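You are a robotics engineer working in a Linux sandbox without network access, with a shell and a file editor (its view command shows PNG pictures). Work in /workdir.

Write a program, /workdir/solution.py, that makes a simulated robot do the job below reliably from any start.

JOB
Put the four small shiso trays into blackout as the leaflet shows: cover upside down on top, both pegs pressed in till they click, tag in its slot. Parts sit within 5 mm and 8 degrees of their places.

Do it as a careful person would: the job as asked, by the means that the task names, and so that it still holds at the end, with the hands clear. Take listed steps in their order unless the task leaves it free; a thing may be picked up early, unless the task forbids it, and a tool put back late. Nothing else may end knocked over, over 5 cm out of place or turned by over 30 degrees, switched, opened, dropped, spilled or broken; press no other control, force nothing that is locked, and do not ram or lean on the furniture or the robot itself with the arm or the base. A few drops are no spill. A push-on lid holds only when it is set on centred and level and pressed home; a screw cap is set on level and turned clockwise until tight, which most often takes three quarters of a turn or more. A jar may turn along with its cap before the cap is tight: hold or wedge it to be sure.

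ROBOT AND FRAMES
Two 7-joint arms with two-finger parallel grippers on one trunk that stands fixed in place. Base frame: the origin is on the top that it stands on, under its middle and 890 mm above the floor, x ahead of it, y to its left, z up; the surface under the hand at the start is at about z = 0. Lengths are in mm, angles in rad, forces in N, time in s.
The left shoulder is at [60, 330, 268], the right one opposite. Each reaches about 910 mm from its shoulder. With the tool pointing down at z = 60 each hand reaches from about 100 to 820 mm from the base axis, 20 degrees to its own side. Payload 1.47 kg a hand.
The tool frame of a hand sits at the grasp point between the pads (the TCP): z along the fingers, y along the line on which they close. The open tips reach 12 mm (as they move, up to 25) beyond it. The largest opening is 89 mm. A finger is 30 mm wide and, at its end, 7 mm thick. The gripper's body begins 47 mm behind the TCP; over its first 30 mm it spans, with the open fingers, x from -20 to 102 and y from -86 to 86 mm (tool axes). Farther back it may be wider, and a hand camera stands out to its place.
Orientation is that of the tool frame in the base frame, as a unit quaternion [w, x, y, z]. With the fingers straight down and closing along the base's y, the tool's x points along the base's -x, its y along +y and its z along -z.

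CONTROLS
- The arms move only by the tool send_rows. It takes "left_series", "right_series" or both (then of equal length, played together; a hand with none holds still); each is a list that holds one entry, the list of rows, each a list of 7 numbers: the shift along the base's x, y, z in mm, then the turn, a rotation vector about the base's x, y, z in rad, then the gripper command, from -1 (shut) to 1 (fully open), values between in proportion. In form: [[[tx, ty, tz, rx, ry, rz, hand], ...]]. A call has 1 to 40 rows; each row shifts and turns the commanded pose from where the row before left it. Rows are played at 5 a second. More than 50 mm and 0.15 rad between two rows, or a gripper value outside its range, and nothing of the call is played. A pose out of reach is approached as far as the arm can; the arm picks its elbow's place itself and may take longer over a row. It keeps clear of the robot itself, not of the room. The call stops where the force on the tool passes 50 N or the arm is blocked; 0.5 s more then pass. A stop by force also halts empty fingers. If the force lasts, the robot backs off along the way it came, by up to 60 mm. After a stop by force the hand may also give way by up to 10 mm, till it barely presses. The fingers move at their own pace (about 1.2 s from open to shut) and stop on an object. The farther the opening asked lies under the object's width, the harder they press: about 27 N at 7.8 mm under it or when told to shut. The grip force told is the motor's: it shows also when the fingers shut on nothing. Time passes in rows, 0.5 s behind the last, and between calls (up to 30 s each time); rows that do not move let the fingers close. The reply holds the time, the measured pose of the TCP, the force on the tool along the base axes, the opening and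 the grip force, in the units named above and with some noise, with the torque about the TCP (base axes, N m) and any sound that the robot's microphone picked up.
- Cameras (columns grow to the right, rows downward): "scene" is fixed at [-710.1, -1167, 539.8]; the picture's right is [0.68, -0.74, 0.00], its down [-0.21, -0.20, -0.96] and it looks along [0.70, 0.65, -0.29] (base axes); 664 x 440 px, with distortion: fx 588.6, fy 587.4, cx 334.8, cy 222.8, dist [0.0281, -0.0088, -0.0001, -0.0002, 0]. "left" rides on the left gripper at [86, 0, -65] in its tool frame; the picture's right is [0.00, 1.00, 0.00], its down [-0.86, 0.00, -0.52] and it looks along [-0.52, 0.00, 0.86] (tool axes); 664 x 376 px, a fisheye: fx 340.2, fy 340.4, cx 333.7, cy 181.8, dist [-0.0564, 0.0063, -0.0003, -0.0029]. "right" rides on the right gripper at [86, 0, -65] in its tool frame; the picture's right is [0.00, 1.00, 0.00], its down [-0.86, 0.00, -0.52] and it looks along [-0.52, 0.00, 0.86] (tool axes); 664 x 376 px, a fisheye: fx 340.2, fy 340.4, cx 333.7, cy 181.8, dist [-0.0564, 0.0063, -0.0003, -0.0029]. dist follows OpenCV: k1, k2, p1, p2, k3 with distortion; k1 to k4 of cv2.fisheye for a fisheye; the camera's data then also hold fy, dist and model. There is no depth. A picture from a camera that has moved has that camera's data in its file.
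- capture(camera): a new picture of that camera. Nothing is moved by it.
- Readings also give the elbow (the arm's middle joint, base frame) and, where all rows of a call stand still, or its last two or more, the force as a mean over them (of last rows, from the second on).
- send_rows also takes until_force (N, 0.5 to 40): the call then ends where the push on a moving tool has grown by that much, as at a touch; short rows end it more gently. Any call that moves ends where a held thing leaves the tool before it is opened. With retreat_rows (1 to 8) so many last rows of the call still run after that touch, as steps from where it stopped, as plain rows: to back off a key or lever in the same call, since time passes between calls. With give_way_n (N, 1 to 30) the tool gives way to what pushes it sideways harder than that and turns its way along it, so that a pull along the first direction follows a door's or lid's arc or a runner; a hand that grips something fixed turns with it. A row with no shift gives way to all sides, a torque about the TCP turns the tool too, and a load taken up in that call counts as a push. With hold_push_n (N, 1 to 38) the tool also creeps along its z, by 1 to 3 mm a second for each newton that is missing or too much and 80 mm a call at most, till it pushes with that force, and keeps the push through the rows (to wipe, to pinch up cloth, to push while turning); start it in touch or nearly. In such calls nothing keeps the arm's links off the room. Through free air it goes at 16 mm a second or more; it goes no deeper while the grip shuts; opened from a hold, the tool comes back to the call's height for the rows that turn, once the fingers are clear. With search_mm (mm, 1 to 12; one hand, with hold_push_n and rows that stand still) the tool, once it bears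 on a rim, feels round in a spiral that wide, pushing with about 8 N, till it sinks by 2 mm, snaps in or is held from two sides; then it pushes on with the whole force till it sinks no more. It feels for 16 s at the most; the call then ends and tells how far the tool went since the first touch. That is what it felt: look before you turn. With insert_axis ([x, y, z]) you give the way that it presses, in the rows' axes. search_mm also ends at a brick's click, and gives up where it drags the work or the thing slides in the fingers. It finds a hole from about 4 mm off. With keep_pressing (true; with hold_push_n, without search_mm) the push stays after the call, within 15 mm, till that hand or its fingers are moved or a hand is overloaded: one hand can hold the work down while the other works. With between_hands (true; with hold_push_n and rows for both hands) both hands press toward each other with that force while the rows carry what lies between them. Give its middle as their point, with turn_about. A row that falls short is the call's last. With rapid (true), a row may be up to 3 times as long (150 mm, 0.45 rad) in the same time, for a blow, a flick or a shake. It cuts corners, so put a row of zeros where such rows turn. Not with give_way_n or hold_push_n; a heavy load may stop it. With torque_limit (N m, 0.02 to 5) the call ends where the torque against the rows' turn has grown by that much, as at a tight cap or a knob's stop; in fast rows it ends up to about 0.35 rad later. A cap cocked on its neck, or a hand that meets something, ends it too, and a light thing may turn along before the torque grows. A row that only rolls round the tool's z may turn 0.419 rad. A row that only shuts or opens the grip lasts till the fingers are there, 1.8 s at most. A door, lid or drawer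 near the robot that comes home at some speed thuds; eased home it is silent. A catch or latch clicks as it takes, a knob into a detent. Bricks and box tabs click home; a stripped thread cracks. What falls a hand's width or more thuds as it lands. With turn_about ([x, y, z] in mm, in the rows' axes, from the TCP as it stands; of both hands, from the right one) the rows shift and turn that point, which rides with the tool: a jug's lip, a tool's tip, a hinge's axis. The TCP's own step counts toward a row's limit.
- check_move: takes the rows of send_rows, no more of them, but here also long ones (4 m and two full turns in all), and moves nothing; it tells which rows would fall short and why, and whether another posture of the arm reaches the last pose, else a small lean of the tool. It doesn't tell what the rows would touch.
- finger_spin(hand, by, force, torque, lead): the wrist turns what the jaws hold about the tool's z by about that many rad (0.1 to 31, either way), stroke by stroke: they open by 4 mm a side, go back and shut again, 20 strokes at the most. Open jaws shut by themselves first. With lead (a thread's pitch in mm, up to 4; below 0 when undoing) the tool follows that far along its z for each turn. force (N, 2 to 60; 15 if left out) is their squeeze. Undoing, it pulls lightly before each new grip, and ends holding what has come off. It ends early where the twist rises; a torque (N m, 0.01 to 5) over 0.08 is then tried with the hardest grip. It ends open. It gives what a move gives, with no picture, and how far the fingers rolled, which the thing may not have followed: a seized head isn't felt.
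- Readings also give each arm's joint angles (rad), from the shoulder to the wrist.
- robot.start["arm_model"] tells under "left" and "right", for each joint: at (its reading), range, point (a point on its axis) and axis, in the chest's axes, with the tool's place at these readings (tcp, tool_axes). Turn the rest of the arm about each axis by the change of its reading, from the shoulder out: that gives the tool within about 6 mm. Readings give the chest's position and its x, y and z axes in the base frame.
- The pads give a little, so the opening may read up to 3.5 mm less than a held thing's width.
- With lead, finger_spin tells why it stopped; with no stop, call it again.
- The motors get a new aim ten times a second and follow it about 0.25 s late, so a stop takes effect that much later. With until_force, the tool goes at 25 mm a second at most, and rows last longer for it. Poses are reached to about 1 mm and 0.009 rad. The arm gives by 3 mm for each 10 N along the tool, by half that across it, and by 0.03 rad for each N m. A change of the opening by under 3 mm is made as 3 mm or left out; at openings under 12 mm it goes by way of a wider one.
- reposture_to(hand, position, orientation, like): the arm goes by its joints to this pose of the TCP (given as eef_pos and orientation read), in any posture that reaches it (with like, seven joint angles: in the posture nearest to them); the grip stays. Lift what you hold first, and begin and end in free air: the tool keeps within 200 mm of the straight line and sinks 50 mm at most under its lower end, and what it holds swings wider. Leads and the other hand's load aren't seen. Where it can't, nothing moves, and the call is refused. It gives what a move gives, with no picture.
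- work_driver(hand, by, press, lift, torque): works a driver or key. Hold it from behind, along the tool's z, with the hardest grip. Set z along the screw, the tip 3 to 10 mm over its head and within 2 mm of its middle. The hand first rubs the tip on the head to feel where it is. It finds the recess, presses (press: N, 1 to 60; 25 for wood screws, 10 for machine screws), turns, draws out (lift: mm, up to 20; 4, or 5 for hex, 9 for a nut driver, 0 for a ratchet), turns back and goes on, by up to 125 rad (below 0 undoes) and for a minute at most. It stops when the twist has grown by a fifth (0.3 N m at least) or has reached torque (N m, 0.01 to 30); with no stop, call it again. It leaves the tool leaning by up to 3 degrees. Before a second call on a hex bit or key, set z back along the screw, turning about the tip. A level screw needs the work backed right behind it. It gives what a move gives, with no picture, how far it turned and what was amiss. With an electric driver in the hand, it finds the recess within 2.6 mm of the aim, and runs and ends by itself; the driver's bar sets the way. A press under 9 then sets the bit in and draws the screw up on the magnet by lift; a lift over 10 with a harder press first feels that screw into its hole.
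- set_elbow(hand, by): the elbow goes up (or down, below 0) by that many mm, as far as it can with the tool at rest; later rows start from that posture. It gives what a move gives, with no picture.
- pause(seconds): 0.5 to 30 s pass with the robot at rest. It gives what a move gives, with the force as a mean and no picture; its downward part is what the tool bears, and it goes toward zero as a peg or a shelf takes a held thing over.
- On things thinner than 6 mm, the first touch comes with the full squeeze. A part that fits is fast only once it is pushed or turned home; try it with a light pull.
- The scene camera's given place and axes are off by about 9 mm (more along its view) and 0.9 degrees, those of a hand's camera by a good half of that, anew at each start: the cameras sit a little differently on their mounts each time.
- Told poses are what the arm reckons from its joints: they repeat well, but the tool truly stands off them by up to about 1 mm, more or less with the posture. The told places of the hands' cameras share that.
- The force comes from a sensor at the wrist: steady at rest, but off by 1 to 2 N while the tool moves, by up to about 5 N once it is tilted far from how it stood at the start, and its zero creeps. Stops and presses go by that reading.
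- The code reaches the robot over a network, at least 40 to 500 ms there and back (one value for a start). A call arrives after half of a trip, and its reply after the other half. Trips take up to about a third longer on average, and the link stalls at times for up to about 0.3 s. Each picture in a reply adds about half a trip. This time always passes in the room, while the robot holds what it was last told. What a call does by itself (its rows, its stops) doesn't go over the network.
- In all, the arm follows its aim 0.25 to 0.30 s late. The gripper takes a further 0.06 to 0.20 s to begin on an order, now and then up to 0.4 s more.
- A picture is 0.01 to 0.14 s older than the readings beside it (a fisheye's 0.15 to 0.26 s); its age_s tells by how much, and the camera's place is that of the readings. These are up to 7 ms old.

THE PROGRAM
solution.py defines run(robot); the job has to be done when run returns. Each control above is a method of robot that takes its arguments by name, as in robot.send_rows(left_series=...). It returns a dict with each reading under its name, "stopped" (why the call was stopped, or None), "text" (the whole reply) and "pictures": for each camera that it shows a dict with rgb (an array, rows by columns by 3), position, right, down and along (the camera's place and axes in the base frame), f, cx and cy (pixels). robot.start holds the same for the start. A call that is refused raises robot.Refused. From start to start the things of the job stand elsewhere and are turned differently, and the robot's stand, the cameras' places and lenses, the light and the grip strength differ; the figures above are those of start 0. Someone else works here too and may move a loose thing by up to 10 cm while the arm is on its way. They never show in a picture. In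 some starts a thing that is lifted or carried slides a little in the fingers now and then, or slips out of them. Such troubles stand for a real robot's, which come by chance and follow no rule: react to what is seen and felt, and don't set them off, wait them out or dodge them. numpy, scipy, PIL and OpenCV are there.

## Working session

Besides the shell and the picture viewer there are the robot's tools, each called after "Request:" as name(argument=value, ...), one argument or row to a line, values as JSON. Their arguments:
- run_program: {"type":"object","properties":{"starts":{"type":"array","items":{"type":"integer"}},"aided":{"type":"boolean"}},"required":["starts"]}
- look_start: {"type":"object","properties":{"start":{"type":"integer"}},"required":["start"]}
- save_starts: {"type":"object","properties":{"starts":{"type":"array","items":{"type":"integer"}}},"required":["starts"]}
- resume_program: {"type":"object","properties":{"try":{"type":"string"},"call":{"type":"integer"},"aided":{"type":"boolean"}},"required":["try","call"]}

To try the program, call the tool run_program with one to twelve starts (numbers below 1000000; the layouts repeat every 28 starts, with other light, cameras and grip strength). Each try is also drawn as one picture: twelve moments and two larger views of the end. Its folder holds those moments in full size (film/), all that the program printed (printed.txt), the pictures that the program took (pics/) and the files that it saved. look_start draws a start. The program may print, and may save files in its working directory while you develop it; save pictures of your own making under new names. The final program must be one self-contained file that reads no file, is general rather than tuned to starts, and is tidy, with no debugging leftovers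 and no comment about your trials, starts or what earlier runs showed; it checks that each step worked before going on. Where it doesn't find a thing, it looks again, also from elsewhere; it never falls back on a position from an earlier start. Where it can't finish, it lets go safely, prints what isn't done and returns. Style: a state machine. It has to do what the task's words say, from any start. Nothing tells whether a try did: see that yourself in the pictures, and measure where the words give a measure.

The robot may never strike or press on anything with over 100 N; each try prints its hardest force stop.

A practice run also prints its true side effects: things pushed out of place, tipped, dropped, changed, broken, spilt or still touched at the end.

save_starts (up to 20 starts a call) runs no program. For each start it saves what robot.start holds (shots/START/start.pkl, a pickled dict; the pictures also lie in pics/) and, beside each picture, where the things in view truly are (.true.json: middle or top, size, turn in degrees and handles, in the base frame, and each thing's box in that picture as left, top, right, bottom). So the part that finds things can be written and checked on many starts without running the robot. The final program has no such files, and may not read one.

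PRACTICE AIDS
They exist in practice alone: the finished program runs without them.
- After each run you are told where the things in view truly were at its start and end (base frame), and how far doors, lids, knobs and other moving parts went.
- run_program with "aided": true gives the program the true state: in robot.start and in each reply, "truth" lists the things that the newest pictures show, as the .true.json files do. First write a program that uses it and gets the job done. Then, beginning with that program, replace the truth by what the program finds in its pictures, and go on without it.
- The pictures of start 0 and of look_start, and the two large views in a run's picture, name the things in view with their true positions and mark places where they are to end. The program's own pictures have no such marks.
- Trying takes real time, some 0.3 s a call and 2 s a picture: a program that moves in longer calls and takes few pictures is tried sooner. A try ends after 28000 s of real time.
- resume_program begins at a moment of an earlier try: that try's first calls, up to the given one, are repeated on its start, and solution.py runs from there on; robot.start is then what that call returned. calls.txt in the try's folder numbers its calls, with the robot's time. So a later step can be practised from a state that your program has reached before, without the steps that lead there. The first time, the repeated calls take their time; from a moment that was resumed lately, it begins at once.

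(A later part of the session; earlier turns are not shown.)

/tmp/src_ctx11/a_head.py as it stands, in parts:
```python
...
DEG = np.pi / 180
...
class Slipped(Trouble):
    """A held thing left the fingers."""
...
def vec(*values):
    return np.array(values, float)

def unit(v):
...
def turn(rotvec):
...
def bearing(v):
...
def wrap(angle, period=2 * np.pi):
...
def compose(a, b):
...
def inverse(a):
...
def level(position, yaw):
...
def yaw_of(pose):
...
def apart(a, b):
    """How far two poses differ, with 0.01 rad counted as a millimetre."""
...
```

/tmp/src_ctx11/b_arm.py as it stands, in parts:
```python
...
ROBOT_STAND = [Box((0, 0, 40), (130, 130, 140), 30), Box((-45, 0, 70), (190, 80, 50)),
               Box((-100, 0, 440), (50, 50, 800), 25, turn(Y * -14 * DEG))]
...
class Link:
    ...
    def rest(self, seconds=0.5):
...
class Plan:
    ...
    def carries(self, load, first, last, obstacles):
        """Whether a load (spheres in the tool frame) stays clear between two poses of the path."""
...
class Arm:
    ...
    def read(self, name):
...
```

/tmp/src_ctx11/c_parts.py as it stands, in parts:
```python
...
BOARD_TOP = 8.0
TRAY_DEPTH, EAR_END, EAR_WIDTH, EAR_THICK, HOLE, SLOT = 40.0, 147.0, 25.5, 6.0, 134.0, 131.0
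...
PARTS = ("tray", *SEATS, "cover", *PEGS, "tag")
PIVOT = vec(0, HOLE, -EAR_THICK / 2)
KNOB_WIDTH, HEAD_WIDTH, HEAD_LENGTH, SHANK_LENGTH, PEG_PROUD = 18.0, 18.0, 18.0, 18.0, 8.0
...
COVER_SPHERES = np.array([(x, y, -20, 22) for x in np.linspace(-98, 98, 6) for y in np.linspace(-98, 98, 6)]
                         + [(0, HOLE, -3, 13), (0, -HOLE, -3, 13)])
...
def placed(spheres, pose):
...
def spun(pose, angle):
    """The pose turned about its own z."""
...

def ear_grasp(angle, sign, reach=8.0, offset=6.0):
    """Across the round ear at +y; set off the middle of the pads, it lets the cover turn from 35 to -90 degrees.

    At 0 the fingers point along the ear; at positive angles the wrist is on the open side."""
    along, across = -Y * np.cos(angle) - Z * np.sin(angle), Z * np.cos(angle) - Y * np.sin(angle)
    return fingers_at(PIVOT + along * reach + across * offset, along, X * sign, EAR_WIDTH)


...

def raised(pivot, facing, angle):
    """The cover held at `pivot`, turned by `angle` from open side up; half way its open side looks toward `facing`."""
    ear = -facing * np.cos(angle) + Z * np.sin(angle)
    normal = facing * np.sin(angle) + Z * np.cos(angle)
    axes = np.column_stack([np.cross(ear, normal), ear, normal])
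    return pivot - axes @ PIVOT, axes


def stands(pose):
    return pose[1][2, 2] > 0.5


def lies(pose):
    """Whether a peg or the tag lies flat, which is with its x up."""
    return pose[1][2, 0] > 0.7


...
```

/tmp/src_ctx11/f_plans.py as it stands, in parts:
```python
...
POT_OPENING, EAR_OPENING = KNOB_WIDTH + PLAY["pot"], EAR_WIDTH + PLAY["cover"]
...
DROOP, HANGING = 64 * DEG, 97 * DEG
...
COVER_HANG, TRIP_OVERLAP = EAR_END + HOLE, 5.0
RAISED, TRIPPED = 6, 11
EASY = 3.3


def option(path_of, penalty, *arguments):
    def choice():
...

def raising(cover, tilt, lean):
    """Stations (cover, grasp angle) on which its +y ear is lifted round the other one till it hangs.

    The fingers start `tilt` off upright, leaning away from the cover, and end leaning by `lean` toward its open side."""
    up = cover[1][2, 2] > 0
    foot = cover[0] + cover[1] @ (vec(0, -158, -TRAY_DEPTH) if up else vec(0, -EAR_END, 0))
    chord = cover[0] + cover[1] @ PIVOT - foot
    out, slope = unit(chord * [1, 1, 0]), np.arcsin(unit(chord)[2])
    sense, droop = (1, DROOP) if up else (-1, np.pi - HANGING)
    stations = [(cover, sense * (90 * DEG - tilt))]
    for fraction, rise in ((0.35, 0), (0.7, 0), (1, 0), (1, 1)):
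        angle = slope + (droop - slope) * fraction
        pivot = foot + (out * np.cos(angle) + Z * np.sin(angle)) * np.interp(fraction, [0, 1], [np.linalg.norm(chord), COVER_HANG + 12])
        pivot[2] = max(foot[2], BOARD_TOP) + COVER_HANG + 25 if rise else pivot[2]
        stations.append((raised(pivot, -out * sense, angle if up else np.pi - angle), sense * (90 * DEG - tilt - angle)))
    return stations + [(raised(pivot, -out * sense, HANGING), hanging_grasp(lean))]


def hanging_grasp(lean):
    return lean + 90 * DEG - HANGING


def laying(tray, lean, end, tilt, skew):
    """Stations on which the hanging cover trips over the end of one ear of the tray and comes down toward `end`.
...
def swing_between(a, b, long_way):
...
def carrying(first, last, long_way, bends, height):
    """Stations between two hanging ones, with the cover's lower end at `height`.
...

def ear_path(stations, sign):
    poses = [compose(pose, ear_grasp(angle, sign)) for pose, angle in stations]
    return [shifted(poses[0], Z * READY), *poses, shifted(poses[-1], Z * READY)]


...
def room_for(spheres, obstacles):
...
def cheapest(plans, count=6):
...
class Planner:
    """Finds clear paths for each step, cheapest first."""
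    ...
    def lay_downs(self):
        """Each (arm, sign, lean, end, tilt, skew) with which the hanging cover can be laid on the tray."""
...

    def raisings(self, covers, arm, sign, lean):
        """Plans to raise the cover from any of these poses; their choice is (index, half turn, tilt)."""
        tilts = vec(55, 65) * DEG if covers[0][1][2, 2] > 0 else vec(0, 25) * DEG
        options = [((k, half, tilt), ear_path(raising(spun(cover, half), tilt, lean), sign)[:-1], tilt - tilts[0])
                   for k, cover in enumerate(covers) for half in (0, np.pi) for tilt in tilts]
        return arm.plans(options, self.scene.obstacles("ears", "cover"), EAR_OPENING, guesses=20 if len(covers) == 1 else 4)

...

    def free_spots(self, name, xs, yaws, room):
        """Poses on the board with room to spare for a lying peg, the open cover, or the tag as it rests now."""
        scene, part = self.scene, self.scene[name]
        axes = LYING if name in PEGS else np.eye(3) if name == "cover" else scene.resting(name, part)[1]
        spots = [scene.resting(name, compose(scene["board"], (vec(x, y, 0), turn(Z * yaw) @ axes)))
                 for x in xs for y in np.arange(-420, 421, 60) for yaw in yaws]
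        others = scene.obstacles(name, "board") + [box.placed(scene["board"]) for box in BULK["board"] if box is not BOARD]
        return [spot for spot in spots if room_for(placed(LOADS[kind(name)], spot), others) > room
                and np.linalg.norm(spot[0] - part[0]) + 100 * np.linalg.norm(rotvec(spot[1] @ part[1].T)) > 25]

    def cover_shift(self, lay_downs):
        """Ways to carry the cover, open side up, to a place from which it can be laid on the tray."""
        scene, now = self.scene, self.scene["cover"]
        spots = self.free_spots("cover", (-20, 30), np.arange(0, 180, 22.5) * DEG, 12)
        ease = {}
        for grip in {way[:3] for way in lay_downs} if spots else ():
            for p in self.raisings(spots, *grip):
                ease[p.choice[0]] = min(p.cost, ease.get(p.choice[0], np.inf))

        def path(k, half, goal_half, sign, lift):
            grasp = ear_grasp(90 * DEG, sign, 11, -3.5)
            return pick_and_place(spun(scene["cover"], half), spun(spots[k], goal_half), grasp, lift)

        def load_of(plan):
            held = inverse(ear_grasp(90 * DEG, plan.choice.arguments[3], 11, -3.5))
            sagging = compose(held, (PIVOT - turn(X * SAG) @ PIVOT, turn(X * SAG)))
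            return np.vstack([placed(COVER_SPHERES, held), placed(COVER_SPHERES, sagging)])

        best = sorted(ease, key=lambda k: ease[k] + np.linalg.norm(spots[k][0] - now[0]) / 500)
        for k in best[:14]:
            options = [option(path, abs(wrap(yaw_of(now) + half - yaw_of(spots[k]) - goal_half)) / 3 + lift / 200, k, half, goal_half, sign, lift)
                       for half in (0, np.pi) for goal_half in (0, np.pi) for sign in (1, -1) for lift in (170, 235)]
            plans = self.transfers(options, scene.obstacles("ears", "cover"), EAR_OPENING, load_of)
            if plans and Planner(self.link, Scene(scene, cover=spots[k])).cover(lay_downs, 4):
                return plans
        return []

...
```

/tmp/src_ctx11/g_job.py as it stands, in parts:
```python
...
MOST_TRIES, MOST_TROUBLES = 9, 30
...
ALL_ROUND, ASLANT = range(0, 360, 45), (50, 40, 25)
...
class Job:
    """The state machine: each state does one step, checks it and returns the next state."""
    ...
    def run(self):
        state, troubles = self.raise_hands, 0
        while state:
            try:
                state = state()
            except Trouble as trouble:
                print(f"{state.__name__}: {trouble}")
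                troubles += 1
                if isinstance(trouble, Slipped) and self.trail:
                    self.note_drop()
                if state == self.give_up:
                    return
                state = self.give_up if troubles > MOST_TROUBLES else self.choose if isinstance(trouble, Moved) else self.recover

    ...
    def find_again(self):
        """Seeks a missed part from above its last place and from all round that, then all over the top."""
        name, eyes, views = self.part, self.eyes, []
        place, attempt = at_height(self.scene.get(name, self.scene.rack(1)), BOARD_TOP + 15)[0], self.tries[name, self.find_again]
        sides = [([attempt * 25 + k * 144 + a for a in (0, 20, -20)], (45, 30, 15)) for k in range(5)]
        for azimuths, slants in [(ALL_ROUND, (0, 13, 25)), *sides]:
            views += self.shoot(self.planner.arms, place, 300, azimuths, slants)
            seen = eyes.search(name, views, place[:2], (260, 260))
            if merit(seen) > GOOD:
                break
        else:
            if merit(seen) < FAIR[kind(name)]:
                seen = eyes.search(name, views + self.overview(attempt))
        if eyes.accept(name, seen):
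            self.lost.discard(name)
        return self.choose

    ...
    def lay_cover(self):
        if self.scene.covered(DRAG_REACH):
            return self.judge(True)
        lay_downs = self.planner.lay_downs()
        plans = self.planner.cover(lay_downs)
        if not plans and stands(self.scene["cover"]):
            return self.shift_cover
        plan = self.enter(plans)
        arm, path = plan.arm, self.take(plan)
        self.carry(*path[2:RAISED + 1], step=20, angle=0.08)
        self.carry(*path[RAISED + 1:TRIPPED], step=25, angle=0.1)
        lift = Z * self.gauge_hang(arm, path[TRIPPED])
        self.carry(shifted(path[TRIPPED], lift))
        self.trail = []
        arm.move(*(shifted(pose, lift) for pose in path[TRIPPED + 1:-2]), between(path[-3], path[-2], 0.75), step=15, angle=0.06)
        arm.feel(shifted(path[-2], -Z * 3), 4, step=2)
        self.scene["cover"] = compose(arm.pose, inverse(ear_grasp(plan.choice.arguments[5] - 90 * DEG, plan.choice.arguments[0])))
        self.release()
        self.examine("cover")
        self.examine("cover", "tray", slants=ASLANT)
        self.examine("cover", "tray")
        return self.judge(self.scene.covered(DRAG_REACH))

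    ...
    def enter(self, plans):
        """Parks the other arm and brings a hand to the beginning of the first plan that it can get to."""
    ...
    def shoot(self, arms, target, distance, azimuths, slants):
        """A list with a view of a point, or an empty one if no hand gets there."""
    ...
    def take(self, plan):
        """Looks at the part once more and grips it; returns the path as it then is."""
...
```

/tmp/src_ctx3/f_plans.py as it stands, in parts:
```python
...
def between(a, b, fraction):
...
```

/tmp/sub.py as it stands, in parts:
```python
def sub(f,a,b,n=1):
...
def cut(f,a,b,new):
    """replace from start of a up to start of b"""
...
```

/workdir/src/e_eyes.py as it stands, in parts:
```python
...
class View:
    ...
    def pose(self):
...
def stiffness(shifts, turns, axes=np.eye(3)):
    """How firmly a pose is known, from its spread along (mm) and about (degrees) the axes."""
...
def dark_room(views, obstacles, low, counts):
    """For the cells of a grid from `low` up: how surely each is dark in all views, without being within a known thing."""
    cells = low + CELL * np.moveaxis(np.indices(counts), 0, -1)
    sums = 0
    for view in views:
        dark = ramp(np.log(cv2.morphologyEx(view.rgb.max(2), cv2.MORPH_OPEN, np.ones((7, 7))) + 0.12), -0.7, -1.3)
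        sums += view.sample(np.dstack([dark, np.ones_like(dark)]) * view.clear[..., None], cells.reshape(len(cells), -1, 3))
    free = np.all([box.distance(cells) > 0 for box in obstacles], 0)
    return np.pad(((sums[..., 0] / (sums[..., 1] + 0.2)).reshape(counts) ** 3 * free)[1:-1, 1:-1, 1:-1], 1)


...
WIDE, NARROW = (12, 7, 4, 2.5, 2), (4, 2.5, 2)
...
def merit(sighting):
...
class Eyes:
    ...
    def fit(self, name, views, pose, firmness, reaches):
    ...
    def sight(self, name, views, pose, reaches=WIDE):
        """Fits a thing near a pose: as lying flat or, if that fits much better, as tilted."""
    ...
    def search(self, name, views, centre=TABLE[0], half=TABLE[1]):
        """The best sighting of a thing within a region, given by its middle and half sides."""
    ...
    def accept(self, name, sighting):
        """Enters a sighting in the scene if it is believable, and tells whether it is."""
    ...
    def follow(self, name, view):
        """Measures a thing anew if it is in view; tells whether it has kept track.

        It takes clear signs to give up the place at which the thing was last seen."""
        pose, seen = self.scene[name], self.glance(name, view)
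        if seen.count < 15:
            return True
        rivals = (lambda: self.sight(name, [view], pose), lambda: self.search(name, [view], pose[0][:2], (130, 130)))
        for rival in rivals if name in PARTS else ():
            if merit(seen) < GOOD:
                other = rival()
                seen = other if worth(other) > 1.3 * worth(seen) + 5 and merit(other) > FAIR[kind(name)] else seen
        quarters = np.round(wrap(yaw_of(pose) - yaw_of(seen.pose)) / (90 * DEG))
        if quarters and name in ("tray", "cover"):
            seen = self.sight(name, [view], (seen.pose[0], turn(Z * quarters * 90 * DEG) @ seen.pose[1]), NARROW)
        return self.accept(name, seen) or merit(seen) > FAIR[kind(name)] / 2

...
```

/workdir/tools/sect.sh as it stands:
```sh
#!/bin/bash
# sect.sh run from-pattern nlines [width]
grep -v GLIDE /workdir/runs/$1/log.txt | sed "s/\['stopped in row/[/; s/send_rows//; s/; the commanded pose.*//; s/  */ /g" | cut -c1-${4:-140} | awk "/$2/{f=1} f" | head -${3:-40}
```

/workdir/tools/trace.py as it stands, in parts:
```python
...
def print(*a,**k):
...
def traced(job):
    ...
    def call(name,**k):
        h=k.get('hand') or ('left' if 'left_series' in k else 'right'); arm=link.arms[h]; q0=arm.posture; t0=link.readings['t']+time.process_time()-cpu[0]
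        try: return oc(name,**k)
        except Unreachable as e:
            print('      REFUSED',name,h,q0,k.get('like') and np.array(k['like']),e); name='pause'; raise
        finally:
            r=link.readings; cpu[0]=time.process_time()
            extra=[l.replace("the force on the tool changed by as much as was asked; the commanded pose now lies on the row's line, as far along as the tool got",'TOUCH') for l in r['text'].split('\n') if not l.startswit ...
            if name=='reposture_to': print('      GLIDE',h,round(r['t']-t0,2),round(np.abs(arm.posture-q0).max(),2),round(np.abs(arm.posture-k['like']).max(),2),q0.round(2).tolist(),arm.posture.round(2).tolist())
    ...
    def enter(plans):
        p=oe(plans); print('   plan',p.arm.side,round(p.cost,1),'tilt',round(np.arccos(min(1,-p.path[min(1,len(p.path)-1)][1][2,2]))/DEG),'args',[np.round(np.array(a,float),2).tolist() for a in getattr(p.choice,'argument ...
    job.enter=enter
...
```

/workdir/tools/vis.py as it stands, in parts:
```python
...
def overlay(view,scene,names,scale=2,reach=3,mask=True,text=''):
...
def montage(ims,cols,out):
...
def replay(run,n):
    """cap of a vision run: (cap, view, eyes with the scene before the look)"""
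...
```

```bash
cd /workdir && cat > /tmp/e2.py <<'E'
exec(open('/tmp/sub.py').read())
sub('e_eyes.py','(sums[..., 1] + 0.2)','(sums[..., 1] + 0.6)')
sub('e_eyes.py','''        quarters = np.round(wrap(yaw_of(pose) - yaw_of(seen.pose)) / (90 * DEG))
        if quarters and name in ("tray", "cover"):
            seen = self.sight(name, [view], (seen.pose[0], turn(Z * quarters * 90 * DEG) @ seen.pose[1]), NARROW)''',
'''        quarters = np.round(bearing(pose[1][:, 0] @ seen.pose[1]) / (90 * DEG))
        if quarters and name in ("tray", "cover"):
            seen = self.sight(name, [view], spun(seen.pose, quarters * 90 * DEG), NARROW)''')
cut('c_parts.py','def raised(','def stands','''def raised(pivot, facing, angle, roll=0.0):
    """The cover held at `pivot`, turned by `angle` from open side up; half way its open side looks toward `facing`."""
    ear = -facing * np.cos(angle) + Z * np.sin(angle)
    normal = facing * np.sin(angle) + Z * np.cos(angle)
    axes = np.column_stack([np.cross(ear, normal), ear, normal]) @ turn(Y * roll)
    return pivot - axes @ PIVOT, axes


''')
sub('c_parts.py','''def lies(pose):''','''def leans(pose):
    return abs(pose[1][2, 2]) < np.cos(6 * DEG)


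def lies(pose):''')
cut('f_plans.py','def raising(','def hanging_grasp','''def raising(cover, lean, tilt, drag):
    """Stations (cover, grasp angle) on which its +y ear is lifted round the other one, which follows by `drag`, till it hangs.

    The fingers start `tilt` off upright, leaning away from the cover, and end leaning by `lean` toward its open side."""
    (position, axes), up = cover, cover[1][2, 2] > 0
    sense, droop = (1, DROOP) if up else (-1, np.pi - HANGING)
    foot = position + axes @ (vec(0, -158, -TRAY_DEPTH) if up else vec(0, -EAR_END, 0))
    chord, out = position + axes @ PIVOT - foot, unit(axes[:, 1] * [1, 1, 0])
    slope, rise, roll = np.arcsin(unit(chord)[2]), np.arcsin(axes[2, 1]), -np.arctan(axes[2, 0] / axes[2, 2])
    first = np.clip(sense * (90 * DEG - tilt - rise), -112 * DEG, 35 * DEG)
    stations = [(cover, first)]
    for fraction, free in ((0.35, False), (0.7, False), (1, False), (1, True)):
        angle = slope + max(droop - slope, 0) * fraction
        length = np.interp(fraction, [0, 1], [np.linalg.norm(chord), COVER_HANG + 12])
        pivot = foot + (out * np.cos(angle) + Z * np.sin(angle)) * length + out * drag * fraction
        if free:
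            pivot[2] = max(foot[2], 75 if leans(cover) else BOARD_TOP) + COVER_HANG + 25
        grasp = np.clip(first - sense * (angle - rise), -90 * DEG, 35 * DEG)
        stations.append((raised(pivot, -out * sense, angle if up else np.pi - angle, roll * (1 - fraction)), grasp))
    return stations + [(raised(pivot, -out * sense, HANGING), hanging_grasp(lean))]


''')
sub('f_plans.py','''def ear_path(stations, sign):
    poses = [compose(pose, ear_grasp(angle, sign)) for pose, angle in stations]''','''def ear_path(stations, sign, reach=EAR_REACH):
    poses = [compose(pose, ear_grasp(angle, sign, reach)) for pose, angle in stations]''')
sub('c_parts.py','reach=8.0, offset','reach=EAR_REACH, offset')
sub('c_parts.py','PIVOT = vec(0, HOLE, -EAR_THICK / 2)','PIVOT, EAR_REACH = vec(0, HOLE, -EAR_THICK / 2), 8.0')
sub('f_plans.py','''EASY = 3.3
''','''EASY = 3.3
Flip = collections.namedtuple("Flip", "sign lean half tilt drag reach end last_tilt skew long_way bends height")
''')
cut('f_plans.py','    def raisings(','    def free_spots','''    def raisings(self, covers, arm, sign, lean, drags=(0,)):
        """Plans to raise the cover from any of these poses; their choice is (index, half turn, tilt, drag, reach of the fingers)."""
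        if covers[0][1][2, 2] > 0:
            tilts, reaches = (55, 65, 35, 80) if leans(covers[0]) else (55, 65), (EAR_REACH,)
        else:
            tilts, reaches = (0, 25, 50) if leans(covers[0]) else (0, 25), (EAR_REACH, 5.5, 2.8)
        options = [((k, half, tilt, drag, reach), ear_path(raising(spun(covers[k], half), lean, tilt, drag), sign, reach)[:-1], (tilt - tilts[0] * DEG))
                   for k, half, tilt, drag, reach in itertools.product(range(len(covers)), (0, np.pi), vec(*tilts) * DEG, drags, reaches)]
        return arm.plans(options, self.scene.obstacles("ears", "cover"), EAR_OPENING, guesses=20 if len(covers) == 1 else 4)

    def cover(self, lay_downs, drags=(0,), rounds=8):
        """Ways to raise the cover by an ear till it hangs, carry it over and lay it down with the open side on the tray."""
        scene, rng = self.scene, self.link.rng
        obstacles, hindrances = scene.obstacles("ears", "cover"), scene.obstacles("cover") + ROBOT_STAND

        def stations(flip):
            rise = raising(spun(scene["cover"], flip.half), flip.lean, flip.tilt, flip.drag)
            fall = laying(scene["tray"], flip.lean, flip.end, flip.last_tilt, flip.skew)
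            return rise + carrying(rise[-1], fall[0], flip.long_way, flip.bends, flip.height) + fall

        def path(flip):
            return ear_path(stations(flip), flip.sign, flip.reach)

        def free(poses):
            swept = [placed(COVER_SPHERES, between(a, b, f)) for a, b in zip(poses, poses[1:]) for f in np.linspace(0, 1, 5)]
            return room_for(np.vstack(swept), hindrances) > 0

        def clear_of_arms(plan):
            flip, = plan.choice.arguments
            return plan.carries(placed(COVER_SPHERES, inverse(ear_grasp(hanging_grasp(flip.lean), flip.sign))), RAISED, TRIPPED, [])

        ends = []
        for grip, falls in itertools.groupby(lay_downs, lambda way: way[:3]):
            deepest = {way[:3]: way for way in sorted(p.choice[1:] for p in self.raisings([scene["cover"]], *grip, drags))}
            ends += [(*grip, *rise, *fall[3:]) for fall in falls for rise in deepest.values()]
        plans = []
        for attempt in range(rounds if ends else 0):
            bends = (rng.normal(0, 1, (2, 3)) * vec(70, 50, 0.4) + vec(30, 0, 0)) * (attempt % 4 > 0)
            options = {arm: [] for arm in self.arms}
            for (arm, *way), long_way in itertools.product(ends, (False, True)):
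                for height in (40, 100, 160):
                    flip = Flip(*way, long_way, bends, height)
                    poses = [pose for pose, _ in stations(flip)[RAISED - 1:TRIPPED]]
                    swing = abs(swing_between(poses[0], poses[-1], long_way))
                    if swing < 4.8 and free(poses[:-1]):
                        length = sum(np.linalg.norm(a[0] - b[0]) for a, b in zip(poses, poses[1:])) + 3 * abs(flip.drag)
                        options[arm].append(option(path, swing / 5 + length / 800 + (flip.tilt + flip.last_tilt - 1) * 1.2 + EAR_REACH - flip.reach, flip))
                        break
            for arm in self.arms:
                plans += cheapest(filter(clear_of_arms, arm.plans(options[arm], obstacles, EAR_OPENING)), 2)
            if plans and min(p.cost for p in plans) < 2.8 + 0.15 * attempt:
                break
        return sorted(plans, key=lambda p: p.cost)

''')
sub('f_plans.py','.cover(lay_downs, 4)','.cover(lay_downs, rounds=4)')
sub('g_job.py','''        if not plans and stands(self.scene["cover"]):
            return self.shift_cover
        plan = self.enter(plans)
        arm, path = plan.arm, self.take(plan)''','''        if not plans and stands(self.scene["cover"]) and self.tries["cover", self.lay_cover] % 2:
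            return self.shift_cover
        plan = self.enter(plans or self.planner.cover(lay_downs, (-70, 70, 140)))
        arm, path, (flip,) = plan.arm, self.take(plan), plan.choice.arguments''')
sub('g_job.py','ear_grasp(plan.choice.arguments[5] - 90 * DEG, plan.choice.arguments[0])','ear_grasp(flip.last_tilt - 90 * DEG, flip.sign, flip.reach)')
sub('g_job.py','if isinstance(trouble, Slipped) and self.trail:','if isinstance(trouble, Slipped) and self.plan and len(self.plan.arm.load):')
sub('g_job.py','''        sides = [([attempt * 25 + k * 144 + a for a in (0, 20, -20)], (45, 30, 15)) for k in range(5)]
        for azimuths, slants in [(ALL_ROUND, (0, 13, 25)), *sides]:
            views += self.shoot(self.planner.arms, place, 300, azimuths, slants)''','''        sides = [([attempt * 25 + k * 144 + a for a in (0, 20, -20)], (45, 30, 15)) for k in range(5)]
        if name == "cover":
            self.scene["unseen"] = level([0, 0, 0], 0)
        for azimuths, slants in [(ALL_ROUND, (0, 13, 25)), *sides]:
            views += self.shoot(self.planner.arms, place, 500 if name == "cover" else 300, azimuths, slants)''')
sub('g_job.py','''        if eyes.accept(name, seen):
            self.lost.discard(name)''','''        if eyes.accept(name, seen):
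            self.lost.discard(name)
            self.scene.pop("unseen", None)''')
sub('/workdir/tools/trace.py',"[np.round(np.array(a,float),2).tolist() for a in getattr(p.choice,'arguments',())][:8]","[np.round(np.array(a,float),2).tolist() for b in getattr(p.choice,'arguments',()) for a in (b[:10]+b[11:] if isinstance(b,Flip) else [b])]")
sub('/workdir/tools/trace.py',"'stops so far'","'stops so far','head pan'")
E
python3 /tmp/e2.py; cat > /tmp/t1.py <<'E'
exec(open('/workdir/tools/vis.py').read())
import time
rng=np.random.default_rng(0)
for i in range(5):
    R=Rotation.random(1,rng).as_matrix()[0]; c=(vec(0,0,100),R); up=R[2,2]>0; sense=1 if up else -1
    out=unit(R[:,1]*[1,1,0]); rise=np.arcsin(R[2,1]); roll=-np.arctan(R[2,0]/R[2,2])
    print(round(apart(raised(c[0]+R@PIVOT,-out*sense,rise if up else np.pi-rise,roll),c),3),end=' ')
for run,ns in (('046_start68',range(50,56)),('046_start73',range(34,40))):
    R=[replay(run,n) for n in ns]; views=[r[1] for r in R]; e=R[0][2]
    s=e.search('cover',views,e.scene['cover'][0][:2],(260,260)); e.scene['cover']=s.pose
    P=Planner(e.link,e.scene); t0=time.time(); L=P.lay_downs()
    for drags in ((0,),(-70,70,140)):
        plans=P.cover(L,drags); print(run,round(merit(s),2),len(L),len(plans),round(time.time()-t0,1),[(p.arm.side,round(p.cost,1),np.round(p.choice.arguments[0][:10],2).tolist(),p.choice.arguments[0].height) for p in plans[:2]])
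E
python3 /tmp/t1.py
```

```text
0.0 0.0 0.0 0.0 0.0 046_start68 0.58 16 10 9.1 [('right', np.float64(3.3), [1.0, 0.09, 0.0, 0.61, 0.0, 8.0, 1.0, 0.0, 0.0, 0.0], 100), ('right', np.float64(3.6), [1.0, 0.09, 0.0, 0.96, 0.0, 8.0, 1.0, 0.0, 0.0, 0.0], 100)]
046_start68 0.58 16 4 17.1 [('left', np.float64(1.0), [-1.0, -0.35, 0.0, 0.61, 70.0, 8.0, 1.0, 0.0, 0.0, 0.0], 40), ('left', np.float64(1.2), [-1.0, -0.35, 0.0, 0.61, 70.0, 8.0, 1.0, 0.0, 0.0, 0.0], 40)]
046_start73 0.66 1 0 3.2 []
046_start73 0.66 1 15 4.8 [('right', np.float64(5.1), [1.0, 0.52, 3.14, 0.0, 140.0, 5.5, -1.0, 0.0, 0.17, 0.0], 100), ('right', np.float64(5.1), [1.0, 0.52, 3.14, 0.0, 140.0, 5.5, -1.0, 0.0, 0.17, 0.0], 100)]
```

```bash
cd /workdir && python3 - <<'E'
exec(open('/tmp/sub.py').read())
sub('g_job.py','''if not plans and stands(self.scene["cover"]) and self.tries["cover", self.lay_cover] % 2:''','''if not plans and stands(self.scene["cover"]) and not leans(self.scene["cover"]) and self.tries["cover", self.lay_cover] % 2:''')
E
cat > tools/exp_cover.py <<'E'

def run(robot):
    globals().update(MOST_TRIES=7)
    job=traced(Job(robot)); oc=job.carry; st=dict(left=2,plan=None)
    def carry(*poses,**pace):
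        if job.part!='cover' or not isinstance(job.plan.choice.arguments[0],Flip): return oc(*poses,**pace)
        if st['plan'] is not job.plan:
            rng=st.setdefault('rng',np.random.default_rng(int(abs(job.scene['tray'][0][1])*100)))
            st.update(plan=job.plan,k=1,at=rng.uniform(3.8,10.5) if st['left'] else 99); st['left']=max(0,st['left']-1)
        n=st['at']-st['k']; st['k']+=len(poses)
        if n>=len(poses): return oc(*poses,**pace)
        arm=job.plan.arm; P=[arm.pose,*poses]; i=int(n)
        oc(*poses[:i],between(P[i],P[i+1],n-i),**pace); arm.grip(34); job.link.rest(1.5)
        r=job.link.robot.capture(camera='scene')
        print('DROP %.1f'%st['at'],[(t['centre'],t['yaw'],t['tilt']) for t in r.get('truth',[]) if 'cover' in t['name']])
        raise Slipped('test')
    job.carry=carry
    job.run()
E
tools/mk.sh tools/trace.py tools/trace_eyes.py tools/exp_cover.py
```

```text
(no output)
```

Request:
run_program(
  starts=[80,81,82,83,84,85,86,87],
  aided=true,
)

```text
start 80: the program ran to its end; ended at 1576 s after 1026 calls; force stops 0; side effects: none; picture: runs/047_start80/film.png
truly, at the start (base frame, mm): square watering tray middle [331.0, -180.0, 28.0], turned -90.0 degrees; small shiso tray middle [285.0, 195.0, 40.0], turned -91.0 degrees; small shiso tray middle [423.0, 55.0, 40.0], turned 0.0 degrees; small shiso tray middle [296.0, 42.0, 40.0], turned -172.0 degrees; small shiso tray middle [450.0, 254.0, 40.0], turned 140.0 degrees; square cover tray middle [338.0, -572.0, 28.0], turned -79.0 degrees; crop tag middle [187.0, 200.0, 37.0], turned -90.0 degrees; rim peg middle [181.0, 19.0, 17.0], turned -143.0 degrees; rim peg middle [178.0, -194.0, 17.0], turned 36.0 degrees; blackout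 leaflet middle [601.0, -215.0, 133.0], turned -91.0 degrees; misting bottle trigger middle [269.0, 358.0, 184.0], turned to -0.0 degrees (shut 0.0, open 20.0); tray work board middle [325.0, -200.0, 17.0], turned -90.0 degrees; misting bottle middle [239.0, 363.0, 114.0], turned 170.0 degrees
truly, at the end (base frame, mm): square watering tray middle [331.0, -180.0, 28.0], turned -90.0 degrees; small shiso tray middle [395.0, -125.0, 46.0], turned -90.0 degrees; small shiso tray middle [285.0, -126.0, 46.0], turned 0.0 degrees; small shiso tray middle [395.0, -235.0, 46.0], turned -180.0 degrees; small shiso tray middle [285.0, -235.0, 46.0], turned -180.0 degrees; square cover tray middle [354.0, -792.0, 20.0], turned -92.0 degrees; crop tag middle [187.0, 200.0, 37.0], turned -90.0 degrees; rim peg middle [181.0, 19.0, 17.0], turned -143.0 degrees; rim peg middle [178.0, -194.0, 17.0], turned 36.0 degrees
truly, parts that move: misting bottle trigger turns from 0 (shut) to 20 (open) degrees: -0 at the start, -0 to -0 on the way, -0 at the end
DROP 6.6 [([354.0, -792.0, 20.0], -92.0, 0)]
lay_cover: test
Not done: cover, peg 1, peg 2, tag

start 81: the program ran to its end; ended at 916 s after 576 calls; force stops 0; side effects: none; picture: runs/047_start81/film.png
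truly, at the start (base frame, mm): square watering tray middle [331.0, 220.0, 28.0], turned -90.0 degrees; small shiso tray middle [285.0, 595.0, 40.0], turned -91.0 degrees; small shiso tray middle [426.0, 441.0, 40.0], turned -97.0 degrees; small shiso tray middle [285.0, 455.0, 40.0], turned 91.0 degrees; small shiso tray middle [452.0, 610.0, 40.0], turned -56.0 degrees; square cover tray middle [247.0, -114.0, 28.0], turned -170.0 degrees; crop tag middle [187.0, 600.0, 37.0], turned -90.0 degrees; rim peg middle [187.0, 515.0, 29.0], turned -90.0 degrees; rim peg middle [187.0, 455.0, 29.0], turned -90.0 degrees; misting bottle trigger middle [269.0, 758.0, 184.0], turned to -0.0 degrees (shut 0.0, open 20.0); misting bottle middle [239.0, 763.0, 114.0], turned 170.0 degrees; blackout leaflet middle [595.0, 200.0, 133.0], turned -90.0 degrees; tray work board middle [325.0, 200.0, 17.0], turned -90.0 degrees
truly, at the end (base frame, mm): square watering tray middle [333.0, 220.0, 28.0], turned -90.0 degrees; square cover tray middle [341.0, 221.0, 68.0], turned -90.0 degrees; crop tag middle [210.0, 220.0, 51.0], turned 90.0 degrees; rim peg middle [341.0, 355.0, 54.0], turned -85.0 degrees; rim peg middle [342.0, 87.0, 54.0], turned 157.0 degrees; misting bottle trigger middle [269.0, 758.0, 184.0], turned to -0.0 degrees (shut 0.0, open 20.0); misting bottle middle [239.0, 763.0, 114.0], turned 170.0 degrees
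truly, parts that move: misting bottle trigger turns from 0 (shut) to 20 (open) degrees: -0 at the start, -0 to -0 on the way, -0 at the end
seat_pot: the fingers missed purple, 0 mm apart
DROP 8.2 [([175.0, -141.0, 28.0], -131.0, 0)]
lay_cover: test
DROP 10.3 [([300.0, 527.0, 56.0], -78.0, 13)]
lay_cover: test
The blackout set is complete.

start 82: the program ran to its end; ended at 901 s after 510 calls; force stops 0; side effects: none; picture: runs/047_start82/film.png
truly, at the start (base frame, mm): square watering tray middle [273.0, -150.0, 28.0], turned 177.0 degrees; small shiso tray middle [283.0, 250.0, 40.0], turned -91.0 degrees; small shiso tray middle [422.0, 110.0, 40.0], turned 0.0 degrees; small shiso tray middle [284.0, 110.0, 40.0], turned 91.0 degrees; small shiso tray middle [459.0, 275.0, 40.0], turned -149.0 degrees; square cover tray middle [327.0, -539.0, 28.0], turned -8.0 degrees; crop tag middle [185.0, 255.0, 37.0], turned -90.0 degrees; rim peg middle [191.0, 52.0, 17.0], turned -117.0 degrees; rim peg middle [209.0, 166.0, 17.0], turned -17.0 degrees; misting bottle trigger middle [269.0, 458.0, 184.0], turned to -0.0 degrees (shut 0.0, open 20.0); misting bottle middle [239.0, 463.0, 114.0], turned 170.0 degrees; blackout leaflet middle [595.0, -100.0, 133.0], turned -90.0 degrees; tray work board middle [324.0, -145.0, 17.0], turned -90.0 degrees
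truly, at the end (base frame, mm): square watering tray middle [273.0, -150.0, 28.0], turned 178.0 degrees; square cover tray middle [272.0, -158.0, 68.0], turned 178.0 degrees; crop tag middle [278.0, -27.0, 51.0], turned -2.0 degrees; rim peg middle [139.0, -153.0, 54.0], turned -174.0 degrees; rim peg middle [407.0, -164.0, 54.0], turned -34.0 degrees; misting bottle trigger middle [269.0, 458.0, 184.0], turned to -0.0 degrees (shut 0.0, open 20.0); misting bottle middle [239.0, 463.0, 114.0], turned 170.0 degrees
truly, parts that move: misting bottle trigger turns from 0 (shut) to 20 (open) degrees: -0 at the start, -0 to -0 on the way, -0 at the end
DROP 7.4 [([496.0, -524.0, 27.0], -26.0, 3)]
lay_cover: test
lay_cover: no clear way for cover
DROP 4.5 [([333.0, -607.0, 28.0], 41.0, 4)]
lay_cover: test
lay_cover: the way has to be planned anew
The blackout set is complete.

start 83: the program ran to its end; ended at 1562 s after 951 calls; force stops 0; side effects: none; picture: runs/047_start83/film.png
truly, at the start (base frame, mm): square watering tray middle [331.0, -130.0, 28.0], turned -90.0 degrees; small shiso tray middle [285.0, 245.0, 40.0], turned -91.0 degrees; small shiso tray middle [463.0, 135.0, 40.0], turned -2.0 degrees; small shiso tray middle [285.0, 105.0, 40.0], turned 91.0 degrees; small shiso tray middle [492.0, 277.0, 39.0], turned -155.0 degrees; square cover tray middle [309.0, -434.0, 28.0], turned 179.0 degrees; crop tag middle [187.0, 250.0, 37.0], turned -90.0 degrees; rim peg middle [190.0, 63.0, 17.0], turned -107.0 degrees; rim peg middle [219.0, 107.0, 17.0], turned -22.0 degrees; blackout leaflet middle [595.0, -150.0, 133.0], turned -90.0 degrees; misting bottle trigger middle [269.0, 408.0, 184.0], turned to -0.0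 degrees (shut 0.0, open 20.0); misting bottle middle [239.0, 413.0, 114.0], turned 170.0 degrees; tray work board middle [325.0, -150.0, 17.0], turned -90.0 degrees
truly, at the end (base frame, mm): square watering tray middle [331.0, -130.0, 28.0], turned -90.0 degrees; small shiso tray middle [285.0, -76.0, 46.0], turned 0.0 degrees; small shiso tray middle [284.0, -186.0, 46.0], turned 180.0 degrees; square cover tray middle [384.0, -132.0, 97.0], turned -144.0 degrees; crop tag middle [187.0, 250.0, 37.0], turned -90.0 degrees; rim peg middle [190.0, 63.0, 17.0], turned -107.0 degrees; rim peg middle [219.0, 107.0, 17.0], turned -22.0 degrees; misting bottle trigger middle [269.0, 408.0, 184.0], turned to -0.0 degrees (shut 0.0, open 20.0); misting bottle middle [239.0, 413.0, 114.0], turned 170.0 degrees
truly, parts that move: misting bottle trigger turns from 0 (shut) to 20 (open) degrees: -0 at the start, -0 to -0 on the way, -0 at the end
DROP 4.6 [([307.0, -435.0, 28.0], 179.0, 0)]
lay_cover: test
DROP 8.6 [([384.0, -132.0, 97.0], -144.0, 0)]
lay_cover: test
Not done: cover, peg 1, peg 2, tag

start 84: the program ran to its end; ended at 864 s after 522 calls; force stops 0; side effects: none; picture: runs/047_start84/film.png
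truly, at the start (base frame, mm): square watering tray middle [326.0, -191.0, 28.0], turned -90.0 degrees; small shiso tray middle [280.0, 184.0, 40.0], turned -91.0 degrees; small shiso tray middle [418.0, 44.0, 40.0], turned 0.0 degrees; small shiso tray middle [280.0, 44.0, 40.0], turned 91.0 degrees; small shiso tray middle [479.0, 182.0, 40.0], turned 108.0 degrees; square cover tray middle [296.0, -588.0, 28.0], turned -157.0 degrees; crop tag middle [182.0, 190.0, 37.0], turned -90.0 degrees; rim peg middle [185.0, -7.0, 17.0], turned 174.0 degrees; rim peg middle [209.0, 110.0, 17.0], turned -83.0 degrees; misting bottle trigger middle [269.0, 358.0, 184.0], turned to -0.0 degrees (shut 0.0, open 20.0); misting bottle middle [239.0, 363.0, 114.0], turned 170.0 degrees; tray work board middle [319.0, -211.0, 17.0], turned -90.0 degrees; blackout leaflet middle [595.0, -203.0, 133.0], turned -91.0 degrees
truly, at the end (base frame, mm): square watering tray middle [327.0, -190.0, 28.0], turned -90.0 degrees; square cover tray middle [336.0, -190.0, 68.0], turned -90.0 degrees; crop tag middle [205.0, -189.0, 51.0], turned -90.0 degrees; rim peg middle [335.0, -324.0, 54.0], turned -120.0 degrees; rim peg middle [337.0, -56.0, 54.0], turned 79.0 degrees
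truly, parts that move: misting bottle trigger turns from 0 (shut) to 20 (open) degrees: -0 at the start, -0 to -0 on the way, -0 at the end
DROP 8.1 [([190.0, -627.0, 28.0], -136.0, 0)]
lay_cover: test
DROP 6.6 [([38.0, -730.0, 20.0], -147.0, 0)]
lay_cover: test
The blackout set is complete.

start 85: the program ran to its end; ended at 840 s after 529 calls; force stops 0; side effects: none; picture: runs/047_start85/film.png
truly, at the start (base frame, mm): square watering tray middle [331.0, -180.0, 28.0], turned -90.0 degrees; small shiso tray middle [285.0, 195.0, 40.0], turned -91.0 degrees; small shiso tray middle [423.0, 55.0, 40.0], turned 0.0 degrees; small shiso tray middle [285.0, 55.0, 40.0], turned 91.0 degrees; small shiso tray middle [499.0, 314.0, 32.0], turned 169.0 degrees; square cover tray middle [284.0, -564.0, 28.0], turned -22.0 degrees; crop tag middle [187.0, 200.0, 37.0], turned -90.0 degrees; rim peg middle [171.0, 19.0, 17.0], turned 17.0 degrees; rim peg middle [185.0, 145.0, 17.0], turned 152.0 degrees; misting bottle trigger middle [269.0, 358.0, 184.0], turned to -0.0 degrees (shut 0.0, open 20.0); tray work board middle [325.0, -200.0, 17.0], turned -90.0 degrees; blackout leaflet middle [595.0, -200.0, 133.0], turned -90.0 degrees; misting bottle middle [239.0, 363.0, 114.0], turned 170.0 degrees
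truly, at the end (base frame, mm): square watering tray middle [331.0, -180.0, 28.0], turned -90.0 degrees; square cover tray middle [340.0, -180.0, 68.0], turned -90.0 degrees; crop tag middle [208.0, -179.0, 51.0], turned 90.0 degrees; rim peg middle [341.0, -46.0, 54.0], turned 44.0 degrees; rim peg middle [339.0, -314.0, 55.0], turned -77.0 degrees
truly, parts that move: misting bottle trigger turns from 0 (shut) to 20 (open) degrees: -0 at the start, -0 to -0 on the way, -0 at the end
lay_cover: stopped in row 7 (right hand): the held thing left the tool; the commanded pose is now the measured
DROP 9.5 [([380.0, -562.0, 28.0], -73.0, 0)]
lay_cover: test
The blackout set is complete.

start 86: the program ran to its end; ended at 603 s after 294 calls; force stops 0; side effects: none; picture: runs/047_start86/film.png
truly, at the start (base frame, mm): square watering tray middle [325.0, -123.0, 28.0], turned -91.0 degrees; small shiso tray middle [342.0, 289.0, 40.0], turned 4.0 degrees; small shiso tray middle [420.0, 111.0, 40.0], turned -1.0 degrees; small shiso tray middle [282.0, 113.0, 40.0], turned 90.0 degrees; small shiso tray middle [501.0, 285.0, 38.0], turned 14.0 degrees; square cover tray middle [369.0, -530.0, 28.0], turned -180.0 degrees; crop tag middle [186.0, 259.0, 37.0], turned -91.0 degrees; rim peg middle [185.0, 174.0, 29.0], turned -91.0 degrees; rim peg middle [148.0, 121.0, 9.0], turned -179.0 degrees; misting bottle trigger middle [269.0, 408.0, 184.0], turned to -0.0 degrees (shut 0.0, open 20.0); blackout leaflet middle [595.0, -150.0, 133.0], turned -90.0 degrees; misting bottle middle [239.0, 413.0, 114.0], turned 170.0 degrees; tray work board middle [318.0, -143.0, 17.0], turned -91.0 degrees
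truly, at the end (base frame, mm): square watering tray middle [325.0, -123.0, 28.0], turned -91.0 degrees; small shiso tray middle [389.0, -69.0, 46.0], turned -1.0 degrees; small shiso tray middle [280.0, -68.0, 46.0], turned -1.0 degrees; small shiso tray middle [389.0, -179.0, 46.0], turned 89.0 degrees; small shiso tray middle [277.0, -175.0, 46.0], turned -1.0 degrees; square cover tray middle [319.0, -267.0, 71.0], turned 132.0 degrees; crop tag middle [186.0, 259.0, 37.0], turned -91.0 degrees; rim peg middle [185.0, 174.0, 29.0], turned -91.0 degrees; rim peg middle [148.0, 121.0, 9.0], turned -179.0 degrees; tray work board middle [318.0, -143.0, 17.0], turned -91.0 degrees; blackout leaflet middle [599.0, -150.0, 133.0], turned -89.0 degrees; misting bottle middle [239.0, 413.0, 114.0], turned 170.0 degrees
truly, parts that move: misting bottle trigger turns from 0 (shut) to 20 (open) degrees: -0 at the start, -0 to -0 on the way, -0 at the end
DROP 9.2 [([432.0, -519.0, 28.0], 122.0, 0)]
lay_cover: test
DROP 8.2 [([319.0, -267.0, 71.0], 132.0, 18)]
lay_cover: test
lay_cover: no clear way for cover
lay_cover: no clear way for cover
lay_cover: no clear way for cover
lay_cover: no clear way for cover
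lay_cover: no clear way for cover
Not done: cover, peg 1, peg 2, tag

start 87: the program ran to its end; ended at 890 s after 535 calls; force stops 0; side effects: none; picture: runs/047_start87/film.png
truly, at the start (base frame, mm): square watering tray middle [331.0, -180.0, 28.0], turned -90.0 degrees; small shiso tray middle [285.0, 215.0, 40.0], turned -76.0 degrees; small shiso tray middle [423.0, 55.0, 40.0], turned 0.0 degrees; small shiso tray middle [285.0, 55.0, 40.0], turned 91.0 degrees; small shiso tray middle [463.0, 320.0, 32.0], turned -106.0 degrees; square cover tray middle [276.0, -580.0, 28.0], turned 89.0 degrees; crop tag middle [187.0, 200.0, 37.0], turned -90.0 degrees; rim peg middle [187.0, 115.0, 29.0], turned -90.0 degrees; rim peg middle [187.0, 55.0, 29.0], turned -90.0 degrees; misting bottle trigger middle [269.0, 358.0, 184.0], turned to -0.0 degrees (shut 0.0, open 20.0); blackout leaflet middle [600.0, -198.0, 133.0], turned -89.0 degrees; misting bottle middle [239.0, 363.0, 114.0], turned 170.0 degrees; tray work board middle [325.0, -200.0, 17.0], turned -90.0 degrees
truly, at the end (base frame, mm): square watering tray middle [332.0, -180.0, 28.0], turned -90.0 degrees; square cover tray middle [342.0, -180.0, 68.0], turned -90.0 degrees; crop tag middle [210.0, -181.0, 51.0], turned 90.0 degrees; rim peg middle [341.0, -46.0, 54.0], turned -84.0 degrees; rim peg middle [341.0, -314.0, 54.0], turned -121.0 degrees
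truly, parts that move: misting bottle trigger turns from 0 (shut) to 20 (open) degrees: -0 at the start, -0 to -0 on the way, -0 at the end
DROP 8.7 [([323.0, -609.0, 28.0], 99.0, 0)]
lay_cover: test
lay_cover: stopped in row 22 (right hand): the held thing left the tool; the commanded pose is now the measure
lay_cover: stopped in row 28 (right hand): the held thing left the tool; the commanded pose is now the measure
lay_cover: stopped in row 30 (right hand): the held thing left the tool; the commanded pose is now the measure
insert_tag: stopped in row 5 (right hand): the held thing left the tool; the commanded pose is now the measure
The blackout set is complete.
```

```bash
cd /workdir; for s in 80 83 86; do echo "--- $s"; tools/sect.sh 047_start$s "DROP" 400 170 | grep -v "^ plan.*args \[[-0-9.]*, [-0-9.]*\]$" | head -22; done; grep -h "found.*cover" runs/047_start8{1,2,4,5,7}/log.txt | cut -c1-130
```

```text
--- 80
DROP 6.6 [([354.0, -792.0, 20.0], -92.0, 0)]
lay_cover: test
== recover cover 356.6
== find_again cover 359.9
 found 46 False 0.34 1224 cover
== find_again cover 516.9
 found 62 False 0.32 1376 cover
== find_again cover 669.5
 found 78 False 0.33 1336 cover
== find_again cover 839.8
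 found 94 False 0.33 1445 cover
== find_again cover 1026.5
 found 110 False 0.35 1261 cover
== find_again cover 1202.0
 found 126 False 0.34 1211 cover
== find_again cover 1403.7
 found 142 False 0.34 1446 cover
Not done: cover, peg 1, peg 2, tag
--- 83
DROP 4.6 [([307.0, -435.0, 28.0], 179.0, 0)]
lay_cover: test
== recover cover 388.4
== find_again cover 392.0
 found 31 True 0.71 214 cover [307.1, -435.8, 48.0] yaw 89 tilt 0 ERR [0.1, -0.8, -0.0] ttilt 0
== lay_cover cover 403.1
 plan right 2.7 tilt 55 args [1.0, 0.09, 3.14, 0.96, 0.0, 8.0, 1.0, 0.0, 0.0, 0.0, 100.0]
 see 32 cover [307.2, -435.4, 48.0] yaw 88 tilt 0 ERR [0.2, -0.4, -0.0] ttilt 0 moved 0.4
 right 5 425.2 [451.7, -438.8, 59.1] F [-0.5, 0.3, -0.1] w 39.6 []
DROP 8.6 [([384.0, -132.0, 97.0], -144.0, 0)]
lay_cover: test
== recover cover 442.6
== find_again cover 446.2
 found 48 False 0.18 2377 cover
== find_again cover 611.7
 found 64 False 0.2 2362 cover
== find_again cover 805.3
 found 80 False 0.16 2242 cover
== find_again cover 973.9
 found 96 False 0.21 2374 cover
== find_again cover 1165.3
 found 112 False 0.19 2042 cover
--- 86
DROP 9.2 [([432.0, -519.0, 28.0], 122.0, 0)]
lay_cover: test
== recover cover 459.2
== find_again cover 463.7
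 found 31 True 0.79 106 cover [434.9, -520.7, 48.0] yaw 32 tilt 0 ERR [2.9, -1.7, 0.0] ttilt 0
== lay_cover cover 472.2
 plan right 2.6 tilt 55 args [-1.0, -0.35, 0.0, 0.96, 0.0, 8.0, 1.0, 0.0, 0.0, 0.0, 100.0]
 see 32 cover [432.9, -518.2, 48.0] yaw 32 tilt 0 ERR [0.9, 0.8, 0.0] ttilt 0 moved 3.2
 right 5 493.1 [355.3, -396.6, 59.3] F [0.2, -0.4, -0.1] w 40.3 []
 right 508.0 [404.5, -324.8, 398.1] F [0.4, -0.4, -0.2] w 34.1 ['heard: thud']
DROP 8.2 [([319.0, -267.0, 71.0], 132.0, 18)]
lay_cover: test
== recover cover 510.4
== find_again cover 514.7
 found 33 True 0.77 68 cover [300.9, -260.6, 9.8] yaw 44 tilt 172 ERR [-15.6, 7.1, -41.4] ttilt 18
== lay_cover cover 520.1
lay_cover: no clear way for cover
== recover cover 520.1
 see 34 cover [300.9, -260.6, 9.8] yaw 44 tilt 172 ERR [-15.6, 7.1, -41.4] ttilt 18 moved 0.0
== lay_cover cover 536.2
lay_cover: no clear way for cover
== recover cover 536.2
   found 10 True 0.85 1178 cover [247.5, -114.0, 48.0] yaw 100 tilt 0 ERR [0.5, -0.0, -0.0] ttilt 0
   found 33 True 0.76 92 cover [175.0, -142.0, 48.0] yaw 139 tilt 0 ERR [0.0, -1.0, 0.0] ttilt 0
   found 50 True 0.78 1532 cover [304.5, 527.2, 74.4] yaw 13 tilt 13 ERR [0.1, 0.4, -1.1] ttilt 13
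   found 10 True 0.79 817 cover [326.6, -540.1, 48.0] yaw 82 tilt 0 ERR [-0.4, -1.1, -0.0] ttilt 0
   found 31 True 0.86 177 cover [497.3, -524.5, 46.7] yaw -116 tilt 3 ERR [0.2, -0.6, -0.2] ttilt 3
   found 36 True 0.75 221 cover [331.5, -610.1, 45.9] yaw -49 tilt 6 ERR [-0.7, -1.0, -1.9] ttilt 4
   found 10 True 0.85 826 cover [295.3, -586.6, 48.0] yaw -67 tilt 0 ERR [-0.7, 1.4, -0.0] ttilt 0
   found 31 True 0.79 147 cover [188.9, -626.0, 48.0] yaw 134 tilt 0 ERR [-1.1, 1.0, -0.0] ttilt 0
   found 38 True 0.49 782 cover [37.6, -728.2, 40.0] yaw -57 tilt 0 ERR [-0.4, 1.8, -0.0] ttilt 0
   found 10 True 0.8 831 cover [284.0, -563.5, 48.0] yaw -112 tilt 0 ERR [0.0, 0.5, -0.0] ttilt 0
   found 31 True 0.82 228 cover [282.5, -561.9, 48.0] yaw -112 tilt 0 ERR [-0.5, 0.1, 0.0] ttilt 0
   found 33 True 0.85 121 cover [380.9, -562.1, 48.0] yaw 17 tilt 0 ERR [0.9, -0.1, 0.0] ttilt 0
   found 10 True 0.84 817 cover [275.4, -579.3, 48.0] yaw 179 tilt 0 ERR [-0.6, 0.7, 0.0] ttilt 0
   found 31 True 0.88 104 cover [322.7, -608.8, 48.0] yaw -171 tilt 0 ERR [-0.3, 0.2, 0.0] ttilt 0
   found 33 True 0.78 224 cover [326.2, -613.9, 48.0] yaw 9 tilt 0 ERR [0.2, 1.1, 0.0] ttilt 0
   found 35 True 0.88 192 cover [309.6, -495.4, 48.0] yaw 8 tilt 0 ERR [0.6, 0.6, 0.0] ttilt 0
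   found 38 True 0.84 194 cover [329.8, -652.6, 48.0] yaw -171 tilt 0 ERR [-1.2, 0.4, 0.0] ttilt 0
```

```bash
cd /workdir && cat > /tmp/v1.py <<'E'
exec(open('/workdir/tools/vis.py').read())
ims=[]
for run,ns,T in (('047_start80',(31,32,33,34),level([354,-792,40],-2*DEG)),('047_start83',(33,34,35,36),level([384,-132,117],-54*DEG)),('047_start86',(33,),None)):
    for n in ns:
        c,v,e,arm=replay(run,n)
        if T: e.scene['cover']=T
        s=e.fit('cover',[v],e.scene['cover'],stiffness((.5,.5,.1),(.1,.1,.5)),NARROW)
        ims.append(overlay(v,e.scene,['cover'],scale=0.66,text=f'{run} {n} {merit(s):.2f}'))
montage(ims,3,'/workdir/view/m.png')
E
python3 /tmp/v1.py
```

```text
(no output)
```

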